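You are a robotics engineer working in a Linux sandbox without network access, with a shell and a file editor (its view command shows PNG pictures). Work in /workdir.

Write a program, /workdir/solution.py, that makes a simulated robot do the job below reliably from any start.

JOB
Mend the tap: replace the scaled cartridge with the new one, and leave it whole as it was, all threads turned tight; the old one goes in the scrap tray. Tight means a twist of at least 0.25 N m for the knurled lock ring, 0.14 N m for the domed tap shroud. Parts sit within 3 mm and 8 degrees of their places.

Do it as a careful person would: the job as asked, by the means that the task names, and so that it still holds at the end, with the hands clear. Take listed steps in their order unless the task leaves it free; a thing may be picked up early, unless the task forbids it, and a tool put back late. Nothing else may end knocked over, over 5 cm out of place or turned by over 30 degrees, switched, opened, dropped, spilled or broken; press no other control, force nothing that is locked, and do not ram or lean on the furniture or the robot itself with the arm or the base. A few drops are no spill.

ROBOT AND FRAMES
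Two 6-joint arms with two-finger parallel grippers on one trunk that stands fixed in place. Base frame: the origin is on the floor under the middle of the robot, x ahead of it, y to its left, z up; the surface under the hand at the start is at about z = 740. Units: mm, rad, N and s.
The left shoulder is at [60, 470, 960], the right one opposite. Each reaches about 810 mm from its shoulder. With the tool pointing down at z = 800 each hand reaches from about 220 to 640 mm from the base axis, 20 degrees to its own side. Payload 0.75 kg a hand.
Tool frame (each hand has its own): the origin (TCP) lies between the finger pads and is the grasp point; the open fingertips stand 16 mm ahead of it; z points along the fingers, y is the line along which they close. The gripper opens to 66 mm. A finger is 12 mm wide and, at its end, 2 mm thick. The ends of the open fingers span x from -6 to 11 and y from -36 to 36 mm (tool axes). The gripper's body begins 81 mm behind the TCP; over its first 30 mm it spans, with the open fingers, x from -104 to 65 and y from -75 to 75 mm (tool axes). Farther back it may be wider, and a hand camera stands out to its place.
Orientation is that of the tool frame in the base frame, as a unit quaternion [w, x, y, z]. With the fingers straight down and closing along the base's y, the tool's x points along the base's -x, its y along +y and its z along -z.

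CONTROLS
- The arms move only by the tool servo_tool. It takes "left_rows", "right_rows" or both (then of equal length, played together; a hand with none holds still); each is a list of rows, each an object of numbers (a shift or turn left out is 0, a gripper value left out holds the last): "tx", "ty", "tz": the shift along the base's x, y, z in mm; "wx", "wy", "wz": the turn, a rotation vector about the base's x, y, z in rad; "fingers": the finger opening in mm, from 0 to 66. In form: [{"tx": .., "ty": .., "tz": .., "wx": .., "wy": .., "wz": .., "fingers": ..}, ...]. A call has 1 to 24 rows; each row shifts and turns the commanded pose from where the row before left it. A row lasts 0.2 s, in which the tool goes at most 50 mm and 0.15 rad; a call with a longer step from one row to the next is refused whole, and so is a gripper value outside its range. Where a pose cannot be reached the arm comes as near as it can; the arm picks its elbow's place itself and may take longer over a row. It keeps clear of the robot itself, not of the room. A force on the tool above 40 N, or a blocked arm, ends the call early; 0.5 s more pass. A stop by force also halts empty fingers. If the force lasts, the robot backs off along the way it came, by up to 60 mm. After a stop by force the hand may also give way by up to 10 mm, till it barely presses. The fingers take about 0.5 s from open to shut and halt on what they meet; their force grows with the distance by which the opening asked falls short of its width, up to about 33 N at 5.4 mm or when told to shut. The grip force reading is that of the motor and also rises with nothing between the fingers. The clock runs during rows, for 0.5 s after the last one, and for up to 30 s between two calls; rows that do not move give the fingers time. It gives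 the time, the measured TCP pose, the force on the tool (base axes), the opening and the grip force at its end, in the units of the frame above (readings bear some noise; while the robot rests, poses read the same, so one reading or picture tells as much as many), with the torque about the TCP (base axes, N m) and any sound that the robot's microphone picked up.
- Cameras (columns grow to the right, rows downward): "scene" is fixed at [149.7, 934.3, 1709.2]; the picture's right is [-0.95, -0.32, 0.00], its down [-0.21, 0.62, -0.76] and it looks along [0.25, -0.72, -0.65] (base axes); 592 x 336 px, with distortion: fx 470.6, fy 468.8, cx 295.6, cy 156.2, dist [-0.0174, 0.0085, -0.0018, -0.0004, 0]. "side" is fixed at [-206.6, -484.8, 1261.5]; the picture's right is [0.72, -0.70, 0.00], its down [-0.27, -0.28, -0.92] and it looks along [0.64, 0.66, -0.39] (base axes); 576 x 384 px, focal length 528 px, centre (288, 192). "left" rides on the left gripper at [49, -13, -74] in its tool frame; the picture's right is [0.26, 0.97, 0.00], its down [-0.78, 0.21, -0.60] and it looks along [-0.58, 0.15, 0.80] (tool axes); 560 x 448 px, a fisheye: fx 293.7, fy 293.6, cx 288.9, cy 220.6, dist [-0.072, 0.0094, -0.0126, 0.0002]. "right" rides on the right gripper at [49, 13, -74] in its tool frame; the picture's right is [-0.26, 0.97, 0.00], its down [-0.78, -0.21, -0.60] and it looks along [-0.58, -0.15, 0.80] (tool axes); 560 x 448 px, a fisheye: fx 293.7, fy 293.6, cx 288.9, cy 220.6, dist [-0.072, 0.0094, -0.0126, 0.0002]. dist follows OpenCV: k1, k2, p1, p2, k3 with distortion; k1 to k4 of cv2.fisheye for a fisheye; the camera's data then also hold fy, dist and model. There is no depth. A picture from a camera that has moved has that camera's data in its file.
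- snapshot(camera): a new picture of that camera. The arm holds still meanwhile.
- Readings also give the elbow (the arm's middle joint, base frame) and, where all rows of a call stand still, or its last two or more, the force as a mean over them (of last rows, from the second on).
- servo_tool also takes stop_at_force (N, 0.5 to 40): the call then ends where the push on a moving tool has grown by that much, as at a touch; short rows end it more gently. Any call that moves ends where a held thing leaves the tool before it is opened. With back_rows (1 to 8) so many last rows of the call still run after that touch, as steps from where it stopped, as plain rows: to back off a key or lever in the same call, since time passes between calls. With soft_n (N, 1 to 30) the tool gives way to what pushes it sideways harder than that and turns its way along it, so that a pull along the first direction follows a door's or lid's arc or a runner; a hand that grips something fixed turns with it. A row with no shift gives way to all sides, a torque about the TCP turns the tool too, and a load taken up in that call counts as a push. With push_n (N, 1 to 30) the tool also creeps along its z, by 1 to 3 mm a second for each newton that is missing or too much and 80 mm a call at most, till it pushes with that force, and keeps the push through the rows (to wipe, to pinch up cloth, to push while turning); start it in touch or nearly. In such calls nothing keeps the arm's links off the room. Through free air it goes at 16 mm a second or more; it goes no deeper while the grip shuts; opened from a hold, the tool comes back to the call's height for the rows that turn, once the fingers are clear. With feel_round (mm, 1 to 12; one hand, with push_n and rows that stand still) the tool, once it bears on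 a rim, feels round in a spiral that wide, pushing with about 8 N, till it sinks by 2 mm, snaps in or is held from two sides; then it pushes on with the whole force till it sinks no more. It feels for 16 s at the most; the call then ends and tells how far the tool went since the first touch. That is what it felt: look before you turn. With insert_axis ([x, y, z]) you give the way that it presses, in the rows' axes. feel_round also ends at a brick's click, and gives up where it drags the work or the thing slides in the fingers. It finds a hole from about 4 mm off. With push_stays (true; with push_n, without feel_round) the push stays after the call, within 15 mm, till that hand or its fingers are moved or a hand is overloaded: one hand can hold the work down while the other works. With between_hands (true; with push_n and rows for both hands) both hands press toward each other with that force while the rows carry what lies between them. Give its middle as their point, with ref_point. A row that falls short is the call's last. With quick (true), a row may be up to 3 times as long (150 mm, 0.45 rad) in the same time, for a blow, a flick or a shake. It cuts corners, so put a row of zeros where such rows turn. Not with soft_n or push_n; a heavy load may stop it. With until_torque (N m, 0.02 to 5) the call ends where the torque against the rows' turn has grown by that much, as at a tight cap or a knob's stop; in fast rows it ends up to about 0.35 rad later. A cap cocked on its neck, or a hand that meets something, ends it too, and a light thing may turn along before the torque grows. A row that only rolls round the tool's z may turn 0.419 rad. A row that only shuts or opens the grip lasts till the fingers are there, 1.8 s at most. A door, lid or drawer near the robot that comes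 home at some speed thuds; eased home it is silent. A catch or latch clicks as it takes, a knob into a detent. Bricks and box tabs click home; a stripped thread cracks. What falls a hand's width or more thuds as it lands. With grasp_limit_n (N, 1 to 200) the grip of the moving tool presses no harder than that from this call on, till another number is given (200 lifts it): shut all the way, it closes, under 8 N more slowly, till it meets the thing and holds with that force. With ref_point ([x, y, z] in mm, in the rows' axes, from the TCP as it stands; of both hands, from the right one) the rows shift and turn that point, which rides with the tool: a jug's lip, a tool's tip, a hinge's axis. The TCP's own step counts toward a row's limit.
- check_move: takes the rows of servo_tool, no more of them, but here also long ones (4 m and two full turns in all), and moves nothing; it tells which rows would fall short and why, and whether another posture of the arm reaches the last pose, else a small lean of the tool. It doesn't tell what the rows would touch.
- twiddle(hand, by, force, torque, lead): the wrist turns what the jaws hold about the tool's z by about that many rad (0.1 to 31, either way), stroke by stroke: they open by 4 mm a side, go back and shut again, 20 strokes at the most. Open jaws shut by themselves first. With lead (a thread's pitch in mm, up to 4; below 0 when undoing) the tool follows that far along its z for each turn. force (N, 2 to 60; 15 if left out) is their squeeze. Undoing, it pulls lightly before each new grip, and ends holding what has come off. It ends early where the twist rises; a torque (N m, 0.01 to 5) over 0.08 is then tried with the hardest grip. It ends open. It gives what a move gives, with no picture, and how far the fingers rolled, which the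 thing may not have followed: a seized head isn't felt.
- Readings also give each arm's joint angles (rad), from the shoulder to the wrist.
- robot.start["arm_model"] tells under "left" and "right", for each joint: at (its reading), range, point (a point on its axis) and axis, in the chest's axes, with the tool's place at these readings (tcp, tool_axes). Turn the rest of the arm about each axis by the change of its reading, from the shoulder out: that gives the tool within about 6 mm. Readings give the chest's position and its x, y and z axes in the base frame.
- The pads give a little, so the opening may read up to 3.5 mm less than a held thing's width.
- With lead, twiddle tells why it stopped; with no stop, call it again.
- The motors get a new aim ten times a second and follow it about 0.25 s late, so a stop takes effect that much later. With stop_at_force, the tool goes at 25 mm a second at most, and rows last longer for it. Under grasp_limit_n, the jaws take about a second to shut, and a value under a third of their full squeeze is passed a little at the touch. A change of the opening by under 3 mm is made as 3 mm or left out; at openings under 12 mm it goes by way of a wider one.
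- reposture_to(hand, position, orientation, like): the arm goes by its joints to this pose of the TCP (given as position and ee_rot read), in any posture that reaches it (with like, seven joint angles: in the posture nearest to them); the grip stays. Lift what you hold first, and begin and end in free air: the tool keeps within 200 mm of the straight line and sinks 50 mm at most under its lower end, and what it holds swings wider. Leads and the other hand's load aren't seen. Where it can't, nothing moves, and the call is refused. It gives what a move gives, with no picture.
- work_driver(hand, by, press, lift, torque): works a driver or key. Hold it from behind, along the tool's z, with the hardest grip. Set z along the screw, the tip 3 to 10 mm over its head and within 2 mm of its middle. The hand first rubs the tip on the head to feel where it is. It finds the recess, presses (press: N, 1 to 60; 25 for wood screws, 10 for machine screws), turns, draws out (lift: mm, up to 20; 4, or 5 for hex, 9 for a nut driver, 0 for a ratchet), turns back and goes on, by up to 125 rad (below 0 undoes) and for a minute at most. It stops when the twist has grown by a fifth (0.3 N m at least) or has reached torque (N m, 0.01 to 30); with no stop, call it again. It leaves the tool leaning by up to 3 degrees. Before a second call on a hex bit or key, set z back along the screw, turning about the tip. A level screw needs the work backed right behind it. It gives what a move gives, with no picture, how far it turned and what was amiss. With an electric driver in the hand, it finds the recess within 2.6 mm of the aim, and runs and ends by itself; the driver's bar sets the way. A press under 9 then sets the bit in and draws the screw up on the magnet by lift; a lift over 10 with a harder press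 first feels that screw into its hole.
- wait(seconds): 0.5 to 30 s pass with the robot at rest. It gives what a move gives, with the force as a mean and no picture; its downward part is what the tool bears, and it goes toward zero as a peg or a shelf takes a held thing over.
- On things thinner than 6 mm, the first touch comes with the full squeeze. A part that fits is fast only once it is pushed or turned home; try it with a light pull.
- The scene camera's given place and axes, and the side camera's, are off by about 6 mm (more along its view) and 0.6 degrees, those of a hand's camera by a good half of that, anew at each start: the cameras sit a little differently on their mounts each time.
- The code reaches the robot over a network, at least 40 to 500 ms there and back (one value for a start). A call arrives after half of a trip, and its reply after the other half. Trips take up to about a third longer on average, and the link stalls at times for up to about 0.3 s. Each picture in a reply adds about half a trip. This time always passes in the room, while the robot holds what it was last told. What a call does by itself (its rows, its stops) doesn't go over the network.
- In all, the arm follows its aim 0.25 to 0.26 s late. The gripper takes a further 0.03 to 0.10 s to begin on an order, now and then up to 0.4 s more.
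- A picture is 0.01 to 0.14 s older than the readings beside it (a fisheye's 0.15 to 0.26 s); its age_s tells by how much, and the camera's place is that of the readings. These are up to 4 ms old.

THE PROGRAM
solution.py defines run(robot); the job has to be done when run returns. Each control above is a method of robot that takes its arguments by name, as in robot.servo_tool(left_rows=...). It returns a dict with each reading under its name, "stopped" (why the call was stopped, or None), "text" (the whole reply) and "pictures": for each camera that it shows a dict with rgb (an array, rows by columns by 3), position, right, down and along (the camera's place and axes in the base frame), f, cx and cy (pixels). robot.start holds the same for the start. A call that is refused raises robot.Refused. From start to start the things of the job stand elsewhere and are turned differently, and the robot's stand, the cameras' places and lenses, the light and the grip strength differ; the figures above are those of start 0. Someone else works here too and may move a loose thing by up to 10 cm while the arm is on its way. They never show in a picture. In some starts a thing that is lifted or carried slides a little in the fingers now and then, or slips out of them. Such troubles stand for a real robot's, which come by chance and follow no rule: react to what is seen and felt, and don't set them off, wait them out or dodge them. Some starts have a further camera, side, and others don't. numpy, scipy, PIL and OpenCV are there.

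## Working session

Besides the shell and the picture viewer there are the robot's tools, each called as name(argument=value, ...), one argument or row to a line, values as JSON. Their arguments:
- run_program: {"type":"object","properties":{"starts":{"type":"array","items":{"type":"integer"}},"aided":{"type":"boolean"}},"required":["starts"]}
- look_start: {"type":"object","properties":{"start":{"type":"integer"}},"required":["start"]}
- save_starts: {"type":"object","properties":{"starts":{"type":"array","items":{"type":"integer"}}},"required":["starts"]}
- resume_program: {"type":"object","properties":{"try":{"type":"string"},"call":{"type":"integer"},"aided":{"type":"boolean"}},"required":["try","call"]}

Start 0 reads:
time: 0.0
left_position: [336.0, 248.9, 1066.9]
left_ee_rot: [-0.008, 0.002, 1.0, 0.006]
left_ft_force: [0.4, -0.6, -0.1]
left_moment: [-0.02, 0.0, 0.0]
left_grip_width: 65.9
left_gripper_force: 0.0
left_joint angles: [0.675, -0.005, 0.0, 1.555, 0.0, 1.613, 0.672]
left_elbow: [105.1, 433.9, 1260.1]
right_position: [284.8, -41.3, 1069.0]
right_ee_rot: [-0.006, -0.004, 1.0, -0.011]
right_ft_force: [0.4, 0.7, -0.6]
right_moment: [0.01, 0.01, 0.0]
right_grip_width: 65.9
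right_gripper_force: 0.1
right_joint angles: [1.087, 0.511, 0.0, 0.803, 0.002, 1.85, 1.079]
right_elbow: [151.9, -293.8, 1192.9]
chest position: [0.2, 0.2, 960.0]
chest axes: [[1.0, -0.0002, 0.0], [0.0002, 1.0, 0.0], [0.0, 0.0, 1.0]]
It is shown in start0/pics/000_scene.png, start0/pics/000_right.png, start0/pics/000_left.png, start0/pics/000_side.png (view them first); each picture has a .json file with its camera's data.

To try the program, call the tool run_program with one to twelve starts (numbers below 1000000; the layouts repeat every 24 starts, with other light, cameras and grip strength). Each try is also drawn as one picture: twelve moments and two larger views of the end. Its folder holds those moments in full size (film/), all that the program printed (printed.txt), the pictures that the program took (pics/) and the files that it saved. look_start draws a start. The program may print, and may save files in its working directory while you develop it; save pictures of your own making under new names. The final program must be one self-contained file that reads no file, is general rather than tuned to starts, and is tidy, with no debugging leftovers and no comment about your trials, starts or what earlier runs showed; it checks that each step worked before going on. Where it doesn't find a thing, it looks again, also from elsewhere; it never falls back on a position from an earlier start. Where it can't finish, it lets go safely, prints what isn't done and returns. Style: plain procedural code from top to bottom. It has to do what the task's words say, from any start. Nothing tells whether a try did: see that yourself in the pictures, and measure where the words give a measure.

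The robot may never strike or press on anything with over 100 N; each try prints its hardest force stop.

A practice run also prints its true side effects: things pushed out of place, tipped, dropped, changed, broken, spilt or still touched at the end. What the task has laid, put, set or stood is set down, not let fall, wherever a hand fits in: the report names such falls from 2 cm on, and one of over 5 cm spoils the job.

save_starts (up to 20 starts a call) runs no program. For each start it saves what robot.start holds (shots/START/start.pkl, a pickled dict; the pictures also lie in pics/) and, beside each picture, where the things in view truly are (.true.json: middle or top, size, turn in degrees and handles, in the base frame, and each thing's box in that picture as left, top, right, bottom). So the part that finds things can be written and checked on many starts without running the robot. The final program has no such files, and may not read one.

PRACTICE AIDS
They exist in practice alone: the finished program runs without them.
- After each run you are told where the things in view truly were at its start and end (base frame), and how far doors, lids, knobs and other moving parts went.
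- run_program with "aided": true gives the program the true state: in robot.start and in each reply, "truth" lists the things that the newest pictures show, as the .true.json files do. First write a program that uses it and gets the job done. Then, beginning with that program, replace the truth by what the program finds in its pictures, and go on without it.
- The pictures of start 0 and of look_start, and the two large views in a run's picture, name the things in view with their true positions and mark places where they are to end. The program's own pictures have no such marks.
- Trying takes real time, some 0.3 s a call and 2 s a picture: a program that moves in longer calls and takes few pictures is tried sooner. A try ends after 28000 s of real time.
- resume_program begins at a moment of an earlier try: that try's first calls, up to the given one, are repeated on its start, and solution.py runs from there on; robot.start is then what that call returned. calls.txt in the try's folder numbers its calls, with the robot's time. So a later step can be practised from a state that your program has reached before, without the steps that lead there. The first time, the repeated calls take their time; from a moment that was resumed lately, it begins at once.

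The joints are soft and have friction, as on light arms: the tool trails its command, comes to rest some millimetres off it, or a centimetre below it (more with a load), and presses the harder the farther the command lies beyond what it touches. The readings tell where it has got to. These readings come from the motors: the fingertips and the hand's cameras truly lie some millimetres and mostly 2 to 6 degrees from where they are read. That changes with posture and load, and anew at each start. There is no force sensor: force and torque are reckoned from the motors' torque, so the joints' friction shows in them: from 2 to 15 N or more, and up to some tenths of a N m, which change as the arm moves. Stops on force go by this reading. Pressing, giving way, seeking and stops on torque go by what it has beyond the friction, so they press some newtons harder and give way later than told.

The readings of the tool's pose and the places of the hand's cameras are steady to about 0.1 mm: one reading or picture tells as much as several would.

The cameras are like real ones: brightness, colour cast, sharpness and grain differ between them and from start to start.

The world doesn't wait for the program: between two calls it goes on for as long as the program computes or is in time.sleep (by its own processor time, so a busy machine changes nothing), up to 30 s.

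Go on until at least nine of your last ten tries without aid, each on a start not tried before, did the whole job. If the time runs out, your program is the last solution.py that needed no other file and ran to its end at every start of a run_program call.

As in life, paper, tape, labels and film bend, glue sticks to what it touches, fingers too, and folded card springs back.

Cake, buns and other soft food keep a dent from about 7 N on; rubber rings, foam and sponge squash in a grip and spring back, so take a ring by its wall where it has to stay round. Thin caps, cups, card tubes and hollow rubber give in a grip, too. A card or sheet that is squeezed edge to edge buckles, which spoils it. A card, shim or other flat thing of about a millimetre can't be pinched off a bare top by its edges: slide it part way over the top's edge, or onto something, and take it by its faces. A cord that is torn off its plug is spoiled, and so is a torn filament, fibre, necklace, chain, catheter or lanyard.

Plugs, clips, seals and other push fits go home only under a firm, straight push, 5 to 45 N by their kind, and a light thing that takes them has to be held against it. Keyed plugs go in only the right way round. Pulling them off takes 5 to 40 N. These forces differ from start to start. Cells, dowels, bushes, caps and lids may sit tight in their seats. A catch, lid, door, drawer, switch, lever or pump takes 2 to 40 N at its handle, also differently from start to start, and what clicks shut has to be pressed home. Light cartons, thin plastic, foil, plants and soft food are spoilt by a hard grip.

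```bash
cd /workdir; ls -laR . | head -60; cat start0/pics/*.json; nproc; python3 -V; pip list 2>/dev/null | head -50
```

```text
.:
total 16
drwxr-xr-x  4 agent agent 4096 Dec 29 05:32 .
drwxr-xr-x 22 root  root  4096 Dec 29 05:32 ..
drwxr-xr-x  2 agent agent 4096 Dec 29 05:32 pics
drwxr-xr-x  3 agent agent 4096 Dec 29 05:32 start0

./pics:
total 8
drwxr-xr-x 2 agent agent 4096 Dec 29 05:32 .
drwxr-xr-x 4 agent agent 4096 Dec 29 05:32 ..

./start0:
total 12
drwxr-xr-x 3 agent agent 4096 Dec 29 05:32 .
drwxr-xr-x 4 agent agent 4096 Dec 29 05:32 ..
drwxr-xr-x 2 agent agent 4096 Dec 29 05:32 pics

./start0/pics:
total 1296
drwxr-xr-x 2 agent agent   4096 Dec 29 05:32 .
drwxr-xr-x 3 agent agent   4096 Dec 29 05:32 ..
-rw-r--r-- 1 agent agent    271 Jan  1  1970 000_left.json
-rw-r--r-- 1 agent agent 363589 Jan  1  1970 000_left.png
-rw-r--r-- 1 agent agent    274 Jan  1  1970 000_right.json
-rw-r--r-- 1 agent agent 319876 Jan  1  1970 000_right.png
-rw-r--r-- 1 agent agent    276 Jan  1  1970 000_scene.json
-rw-r--r-- 1 agent agent 256748 Jan  1  1970 000_scene.png
-rw-r--r-- 1 agent agent    195 Jan  1  1970 000_side.json
-rw-r--r-- 1 agent agent 355515 Jan  1  1970 000_side.png
{"position": [288.6, 235.4, 1141.4], "right": [-0.2543, 0.967, 0.0165], "down": [0.7859, 0.1967, 0.5863], "along": [0.5637, 0.1621, -0.8099], "f": 293.7, "cx": 288.9, "cy": 220.6, "fy": 293.6, "dist": [-0.072, 0.0094, -0.0126, 0.0002], "model": "fisheye", "age_s": 0.216}{"position": [237.4, -26.0, 1142.8], "right": [0.2476, 0.9686, -0.0225], "down": [0.7843, -0.1867, 0.5916], "along": [0.5688, -0.1642, -0.8059], "f": 293.7, "cx": 288.9, "cy": 220.6, "fy": 293.6, "dist": [-0.072, 0.0094, -0.0126, 0.0002], "model": "fisheye", "age_s": 0.168}{"position": [149.7, 934.3, 1709.2], "right": [-0.946, -0.3242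, 0.0], "down": [-0.2114, 0.6169, -0.7581], "along": [0.2458, -0.7172, -0.6521], "f": 470.6, "cx": 295.6, "cy": 156.2, "fy": 468.8, "dist": [-0.0174, 0.0085, -0.0018, -0.0004, 0], "model": "radial", "age_s": 0.119}{"position": [-206.6, -484.8, 1261.5], "right": [0.7186, -0.6955, 0.0], "down": [-0.2725, -0.2815, -0.92], "along": [0.6399, 0.6611, -0.3918], "f": 527.5, "cx": 288.0, "cy": 192.0, "age_s": 0.12}2
Python 3.13.15
```

View /workdir/start0/pics/000_scene.png

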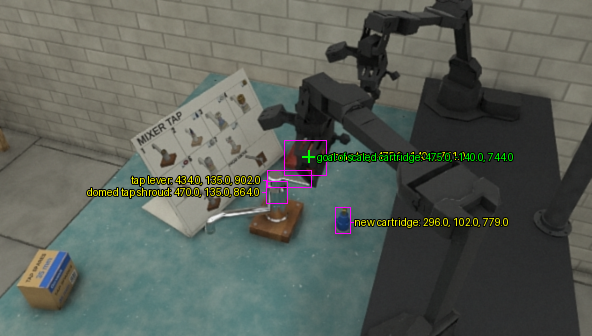

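View /workdir/start0/pics/000_right.png

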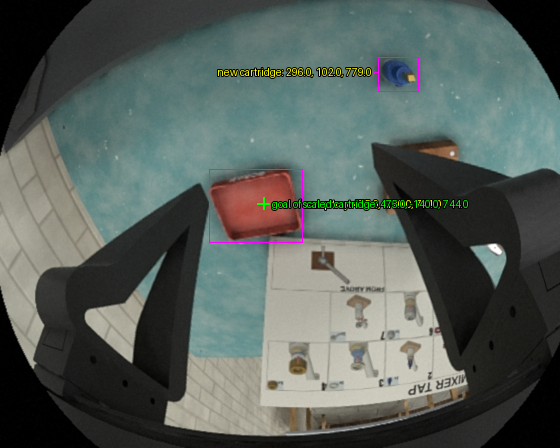

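View /workdir/start0/pics/000_left.png

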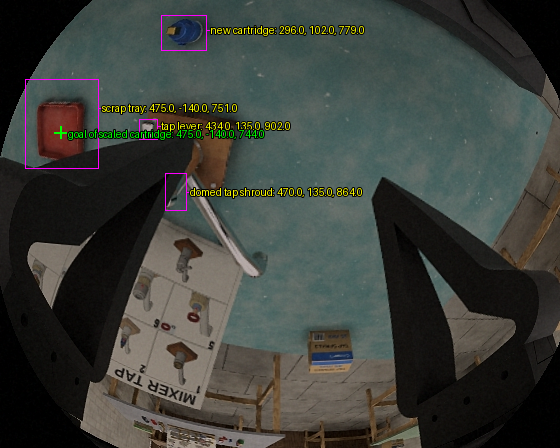

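View /workdir/start0/pics/000_side.png

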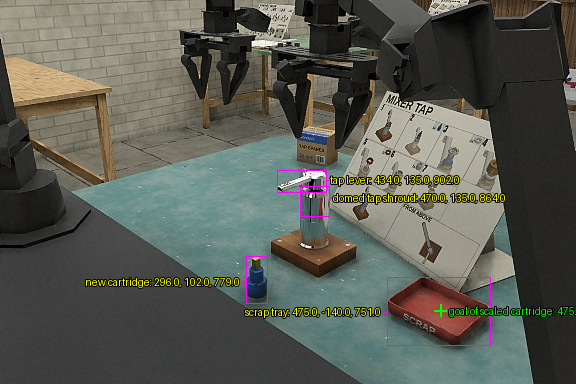

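save_starts(
  starts=[0,1,2,3,4,5,6,7,8,9,10,11,12,13,14,15,16,17,18,19],
)

```text
shots/0: start.pkl, pics/000_scene.true.json, pics/000_right.true.json, pics/000_left.true.json, pics/000_side.true.json
shots/1: start.pkl, pics/000_scene.true.json, pics/000_right.true.json, pics/000_left.true.json, pics/000_side.true.json
shots/2: start.pkl, pics/000_scene.true.json, pics/000_right.true.json, pics/000_left.true.json, pics/000_side.true.json
shots/3: start.pkl, pics/000_scene.true.json, pics/000_right.true.json, pics/000_left.true.json, pics/000_side.true.json
shots/4: start.pkl, pics/000_scene.true.json, pics/000_right.true.json, pics/000_left.true.json, pics/000_side.true.json
shots/5: start.pkl, pics/000_scene.true.json, pics/000_right.true.json, pics/000_left.true.json, pics/000_side.true.json
shots/6: start.pkl, pics/000_scene.true.json, pics/000_right.true.json, pics/000_left.true.json, pics/000_side.true.json
shots/7: start.pkl, pics/000_scene.true.json, pics/000_right.true.json, pics/000_left.true.json, pics/000_side.true.json
shots/8: start.pkl, pics/000_scene.true.json, pics/000_right.true.json, pics/000_left.true.json, pics/000_side.true.json
shots/9: start.pkl, pics/000_scene.true.json, pics/000_right.true.json, pics/000_left.true.json, pics/000_side.true.json
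shots/10: start.pkl, pics/000_scene.true.json, pics/000_right.true.json, pics/000_left.true.json, pics/000_side.true.json
shots/11: start.pkl, pics/000_scene.true.json, pics/000_right.true.json, pics/000_left.true.json, pics/000_side.true.json
shots/12: start.pkl, pics/000_scene.true.json, pics/000_right.true.json, pics/000_left.true.json, pics/000_side.true.json
shots/13: start.pkl, pics/000_scene.true.json, pics/000_right.true.json, pics/000_left.true.json, pics/000_side.true.json
shots/14: start.pkl, pics/000_scene.true.json, pics/000_right.true.json, pics/000_left.true.json, pics/000_side.true.json
shots/15: start.pkl, pics/000_scene.true.json, pics/000_right.true.json, pics/000_left.true.json, pics/000_side.true.json
shots/16: start.pkl, pics/000_scene.true.json, pics/000_right.true.json, pics/000_left.true.json, pics/000_side.true.json
shots/17: start.pkl, pics/000_scene.true.json, pics/000_right.true.json, pics/000_left.true.json, pics/000_side.true.json
shots/18: start.pkl, pics/000_scene.true.json, pics/000_right.true.json, pics/000_left.true.json, pics/000_side.true.json
shots/19: start.pkl, pics/000_scene.true.json, pics/000_right.true.json, pics/000_left.true.json, pics/000_side.true.json
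```

```bash
cd /workdir; ls; ls shots shots/0 shots/0/pics; python3 -c "import numpy,scipy,cv2,PIL;print(numpy.__version__,scipy.__version__,cv2.__version__,PIL.__version__)"; free -g; python3 -c "import matplotlib" ; python3 -c "import torch"; python3 -c "import sklearn"; which gcc g++
```

```text
pics
shots
start0
shots:
0
1
10
11
12
13
14
15
16
17
18
19
2
3
4
5
6
7
8
9

shots/0:
pics
start.pkl

shots/0/pics:
000_left.json
000_left.png
000_left.true.json
000_right.json
000_right.png
000_right.true.json
000_scene.json
000_scene.png
000_scene.true.json
000_side.json
000_side.png
000_side.true.json
2.3.5 1.16.1 4.12.0 12.3.0
               total        used        free      shared  buff/cache   available
Mem:               3           0           3           0           0           3
Swap:              0           0           0Traceback (most recent call last):
  File "<string>", line 1, in <module>
    import matplotlib
ModuleNotFoundError: No module named 'matplotlib'
Traceback (most recent call last):
  File "<string>", line 1, in <module>
    import torch
ModuleNotFoundError: No module named 'torch'
Traceback (most recent call last):
  File "<string>", line 1, in <module>
    import sklearn
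ModuleNotFoundError: No module named 'sklearn'
which: no gcc in (/usr/local/sbin:/usr/local/bin:/usr/sbin:/usr/bin:/sbin:/bin)
which: no g++ in (/usr/local/sbin:/usr/local/bin:/usr/sbin:/usr/bin:/sbin:/bin)
```

save_starts(
  starts=[20,21,22,23,24,25,26,27,28,29,30,31,32,33,34,35,36,37,38,39],
)

```text
shots/20: start.pkl, pics/000_scene.true.json, pics/000_right.true.json, pics/000_left.true.json, pics/000_side.true.json
shots/21: start.pkl, pics/000_scene.true.json, pics/000_right.true.json, pics/000_left.true.json, pics/000_side.true.json
shots/22: start.pkl, pics/000_scene.true.json, pics/000_right.true.json, pics/000_left.true.json, pics/000_side.true.json
shots/23: start.pkl, pics/000_scene.true.json, pics/000_right.true.json, pics/000_left.true.json, pics/000_side.true.json
shots/24: start.pkl, pics/000_scene.true.json, pics/000_right.true.json, pics/000_left.true.json, pics/000_side.true.json
shots/25: start.pkl, pics/000_scene.true.json, pics/000_right.true.json, pics/000_left.true.json, pics/000_side.true.json
shots/26: start.pkl, pics/000_scene.true.json, pics/000_right.true.json, pics/000_left.true.json, pics/000_side.true.json
shots/27: start.pkl, pics/000_scene.true.json, pics/000_right.true.json, pics/000_left.true.json, pics/000_side.true.json
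shots/28: start.pkl, pics/000_scene.true.json, pics/000_right.true.json, pics/000_left.true.json, pics/000_side.true.json
shots/29: start.pkl, pics/000_scene.true.json, pics/000_right.true.json, pics/000_left.true.json, pics/000_side.true.json
shots/30: start.pkl, pics/000_scene.true.json, pics/000_right.true.json, pics/000_left.true.json, pics/000_side.true.json
shots/31: start.pkl, pics/000_scene.true.json, pics/000_right.true.json, pics/000_left.true.json, pics/000_side.true.json
shots/32: start.pkl, pics/000_scene.true.json, pics/000_right.true.json, pics/000_left.true.json, pics/000_side.true.json
shots/33: start.pkl, pics/000_scene.true.json, pics/000_right.true.json, pics/000_left.true.json, pics/000_side.true.json
shots/34: start.pkl, pics/000_scene.true.json, pics/000_right.true.json, pics/000_left.true.json, pics/000_side.true.json
shots/35: start.pkl, pics/000_scene.true.json, pics/000_right.true.json, pics/000_left.true.json, pics/000_side.true.json
shots/36: start.pkl, pics/000_scene.true.json, pics/000_right.true.json, pics/000_left.true.json, pics/000_side.true.json
shots/37: start.pkl, pics/000_scene.true.json, pics/000_right.true.json, pics/000_left.true.json, pics/000_side.true.json
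shots/38: start.pkl, pics/000_scene.true.json, pics/000_right.true.json, pics/000_left.true.json, pics/000_side.true.json
shots/39: start.pkl, pics/000_scene.true.json, pics/000_right.true.json, pics/000_left.true.json, pics/000_side.true.json
```

```bash
cd /workdir; for c in scene side left right; do cat shots/0/pics/000_$c.true.json; echo; done; python3 -c "
import pickle
s=pickle.load(open('shots/0/start.pkl','rb'))
for k,v in s.items():
    if k!='pictures': print(k,':',v)
for k,v in s['pictures'].items(): print(k,{a:(b if a!='rgb' else b.shape) for a,b in v.items()})
"
```

```text
{"time_s": 0.0, "things": [{"name": "new cartridge", "centre": [296.0, 102.0, 779.0], "size": [35.0, 38.0, 78.0], "yaw": 90.0, "tilt": 0, "foot_top_z": [740.0, 818.0], "box": [335, 207, 350, 233]}, {"name": "domed tap shroud", "centre": [470.0, 135.0, 864.0], "size": [52.0, 52.0, 47.0], "yaw": -90.0, "tilt": 0, "foot_top_z": [840.0, 887.0], "box": [266, 181, 287, 203]}, {"name": "tap lever", "centre": [434.0, 135.0, 902.0], "size": [40.0, 112.0, 25.0], "yaw": -90.0, "tilt": 0, "foot_top_z": [889.0, 914.0], "box": [267, 170, 311, 187]}, {"name": "scrap tray", "top": [475.0, -140.0, 744.0], "size": [120.0, 100.0], "yaw": -90.0}, {"name": "scrap tray", "centre": [475.0, -140.0, 751.0], "size": [130.0, 110.0, 22.0], "yaw": -90.0, "tilt": 0, "foot_top_z": [740.0, 762.0], "box": [284, 140, 326, 175]}]}
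{"time_s": 0.0, "things": [{"name": "new cartridge", "centre": [296.0, 102.0, 779.0], "size": [35.0, 38.0, 78.0], "yaw": 90.0, "tilt": 0, "foot_top_z": [740.0, 818.0], "box": [246, 256, 267, 303]}, {"name": "domed tap shroud", "centre": [470.0, 135.0, 864.0], "size": [52.0, 52.0, 47.0], "yaw": -90.0, "tilt": 0, "foot_top_z": [840.0, 887.0], "box": [300, 186, 329, 216]}, {"name": "tap lever", "centre": [434.0, 135.0, 902.0], "size": [40.0, 112.0, 25.0], "yaw": -90.0, "tilt": 0, "foot_top_z": [889.0, 914.0], "box": [277, 170, 326, 192]}, {"name": "scrap tray", "top": [475.0, -140.0, 744.0], "size": [120.0, 100.0], "yaw": -90.0}, {"name": "scrap tray", "centre": [475.0, -140.0, 751.0], "size": [130.0, 110.0, 22.0], "yaw": -90.0, "tilt": 0, "foot_top_z": [740.0, 762.0], "box": [387, 277, 490, 345]}]}
{"time_s": 0.0, "things": [{"name": "new cartridge", "centre": [296.0, 102.0, 779.0], "size": [35.0, 38.0, 78.0], "yaw": 90.0, "tilt": 0, "foot_top_z": [740.0, 818.0], "box": [161, 15, 206, 50]}, {"name": "domed tap shroud", "centre": [470.0, 135.0, 864.0], "size": [52.0, 52.0, 47.0], "yaw": -90.0, "tilt": 0, "foot_top_z": [840.0, 887.0], "box": [165, 173, 186, 210]}, {"name": "tap lever", "centre": [434.0, 135.0, 902.0], "size": [40.0, 112.0, 25.0], "yaw": -90.0, "tilt": 0, "foot_top_z": [889.0, 914.0], "box": [139, 119, 157, 139]}, {"name": "scrap tray", "top": [475.0, -140.0, 744.0], "size": [120.0, 100.0], "yaw": -90.0}, {"name": "scrap tray", "centre": [475.0, -140.0, 751.0], "size": [130.0, 110.0, 22.0], "yaw": -90.0, "tilt": 0, "foot_top_z": [740.0, 762.0], "box": [25, 79, 98, 168]}]}
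{"time_s": 0.0, "things": [{"name": "new cartridge", "centre": [296.0, 102.0, 779.0], "size": [35.0, 38.0, 78.0], "yaw": 90.0, "tilt": 0, "foot_top_z": [740.0, 818.0], "box": [378, 57, 418, 91]}, {"name": "domed tap shroud", "centre": [470.0, 135.0, 864.0], "size": [52.0, 52.0, 47.0], "yaw": -90.0, "tilt": 0, "foot_top_z": [840.0, 887.0]}, {"name": "tap lever", "centre": [434.0, 135.0, 902.0], "size": [40.0, 112.0, 25.0], "yaw": -90.0, "tilt": 0, "foot_top_z": [889.0, 914.0]}, {"name": "scrap tray", "top": [475.0, -140.0, 744.0], "size": [120.0, 100.0], "yaw": -90.0}, {"name": "scrap tray", "centre": [475.0, -140.0, 751.0], "size": [130.0, 110.0, 22.0], "yaw": -90.0, "tilt": 0, "foot_top_z": [740.0, 762.0], "box": [209, 169, 302, 242]}]}
stopped : None
text : time: 0.0
left_position: [336.0, 248.9, 1066.9]
left_ee_rot: [-0.008, 0.002, 1.0, 0.006]
left_ft_force: [0.4, -0.6, -0.1]
left_moment: [-0.02, 0.0, 0.0]
left_grip_width: 65.9
left_gripper_force: 0.0
left_joint angles: [0.675, -0.005, 0.0, 1.555, 0.0, 1.613, 0.672]
left_elbow: [105.1, 433.9, 1260.1]
right_position: [284.8, -41.3, 1069.0]
right_ee_rot: [-0.006, -0.004, 1.0, -0.011]
right_ft_force: [0.4, 0.7, -0.6]
right_moment: [0.01, 0.01, 0.0]
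right_grip_width: 65.9
right_gripper_force: 0.1
right_joint angles: [1.087, 0.511, 0.0, 0.803, 0.002, 1.85, 1.079]
right_elbow: [151.9, -293.8, 1192.9]
chest position: [0.2, 0.2, 960.0]
chest axes: [[1.0, -0.0002, 0.0], [0.0002, 1.0, 0.0], [0.0, 0.0, 1.0]]
time : 0.0
left_position : [336.0, 248.9, 1066.9]
left_ee_rot : [-0.008, 0.002, 1.0, 0.006]
left_ft_force : [0.4, -0.6, -0.1]
left_moment : [-0.02, 0.0, 0.0]
left_grip_width : 65.9
left_gripper_force : 0.0
left_joint angles : [0.675, -0.005, 0.0, 1.555, 0.0, 1.613, 0.672]
left_elbow : [105.1, 433.9, 1260.1]
right_position : [284.8, -41.3, 1069.0]
right_ee_rot : [-0.006, -0.004, 1.0, -0.011]
right_ft_force : [0.4, 0.7, -0.6]
right_moment : [0.01, 0.01, 0.0]
right_grip_width : 65.9
right_gripper_force : 0.1
right_joint angles : [1.087, 0.511, 0.0, 0.803, 0.002, 1.85, 1.079]
right_elbow : [151.9, -293.8, 1192.9]
chest position : [0.2, 0.2, 960.0]
chest axes : [[1.0, -0.0002, 0.0], [0.0002, 1.0, 0.0], [0.0, 0.0, 1.0]]
arm_model : {'left': {'at': [0.67509, -0.00559, 0.00017, 1.55561, 0.0007, 1.61286, 0.6716], 'range': [[-3.05433, 3.05433], [-1.81514, 1.22173], [0.0, 0.0], [0.03491, 3.10669], [-3.05433, 3.05433], [-1.8326, 2.19911], [-3.05433, 3.05433]], 'point': [[60.0, 470.0, -48.1], [60.0, 470.0, 0.0], [60.0, 470.0, 0.0], [105.2, 433.8, 300.3], [261.3, 308.9, 304.5], [339.3, 246.4, 306.6], [337.5, 247.8, 201.9]], 'axis': [[0.0, 0.0, -1.0], [0.6249, 0.7807, 0.0], [0.0, 0.0, 0.0], [0.6249, 0.7807, 0.0], [-0.7805, 0.6248, -0.0208], [0.6249, 0.7807, -0.0007], [0.0171, -0.0128, 0.9998]], 'slides': [False, False, False, False, False, False, False], 'tcp': [336.0, 249.0, 106.9], 'tool_axes': [[-0.9999, 0.0025, 0.0163], [0.0027, 0.9999, 0.0128], [-0.0163, 0.0128, -0.9998]]}, 'right': {'at': [1.08734, 0.51121, 0.00017, 0.80355, 0.00122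, 1.8504, 1.07896], 'range': [[-3.05433, 3.05433], [-1.81514, 1.22173], [0.0, 0.0], [0.03491, 3.10669], [-3.05433, 3.05433], [-1.8326, 2.19911], [-3.05433, 3.05433]], 'point': [[60.0, -470.0, -48.0], [60.0, -470.0, 0.0], [60.0, -470.0, 0.0], [152.4, -294.1, 232.5], [242.3, -122.8, 283.2], [287.3, -37.1, 308.5], [286.0, -39.2, 203.8]], 'axis': [[0.0, 0.0, 1.0], [-0.8854, 0.4649, 0.0], [0.0, 0.0, 0.0], [-0.8854, 0.4649, 0.0], [0.4497, 0.8565, 0.2533], [-0.8855, 0.4646, 0.0012], [-0.012, -0.0203, -0.9997]], 'slides': [False, False, False, False, False, False, False], 'tcp': [285.0, -41.2, 108.8], 'tool_axes': [[-0.9999, -0.0078, 0.0114], [-0.0081, 0.9998, -0.0202], [-0.0112, -0.0203, -0.9997]]}}
scene {'position': array([ 149.7,  934.3, 1709.2]), 'right': array([-0.946 , -0.3242,  0.    ]), 'down': array([-0.2114,  0.6169, -0.7581]), 'along': array([ 0.2458, -0.7172, -0.6521]), 'f': 470.6, 'cx': 295.6, 'cy': 156.2, 'fy': 468.8, 'dist': array([-0.0174,  0.0085, -0.0018, -0.0004,  0.    ]), 'model': 'radial', 'age_s': 0.119, 'rgb': (336, 592, 3)}
right {'position': array([ 237.4,  -26. , 1142.8]), 'right': array([ 0.2476,  0.9686, -0.0225]), 'down': array([ 0.7843, -0.1867,  0.5916]), 'along': array([ 0.5688, -0.1642, -0.8059]), 'f': 293.7, 'cx': 288.9, 'cy': 220.6, 'fy': 293.6, 'dist': array([-0.072 ,  0.0094, -0.0126,  0.0002]), 'model': 'fisheye', 'age_s': 0.168, 'rgb': (448, 560, 3)}
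left {'position': array([ 288.6,  235.4, 1141.4]), 'right': array([-0.2543,  0.967 ,  0.0165]), 'down': array([0.7859, 0.1967, 0.5863]), 'along': array([ 0.5637,  0.1621, -0.8099]), 'f': 293.7, 'cx': 288.9, 'cy': 220.6, 'fy': 293.6, 'dist': array([-0.072 ,  0.0094, -0.0126,  0.0002]), 'model': 'fisheye', 'age_s': 0.216, 'rgb': (448, 560, 3)}
side {'position': array([-206.6, -484.8, 1261.5]), 'right': array([ 0.7186, -0.6955,  0.    ]), 'down': array([-0.2725, -0.2815, -0.92  ]), 'along': array([ 0.6399,  0.6611, -0.3918]), 'f': 527.5, 'cx': 288.0, 'cy': 192.0, 'age_s': 0.12, 'rgb': (384, 576, 3)}
```

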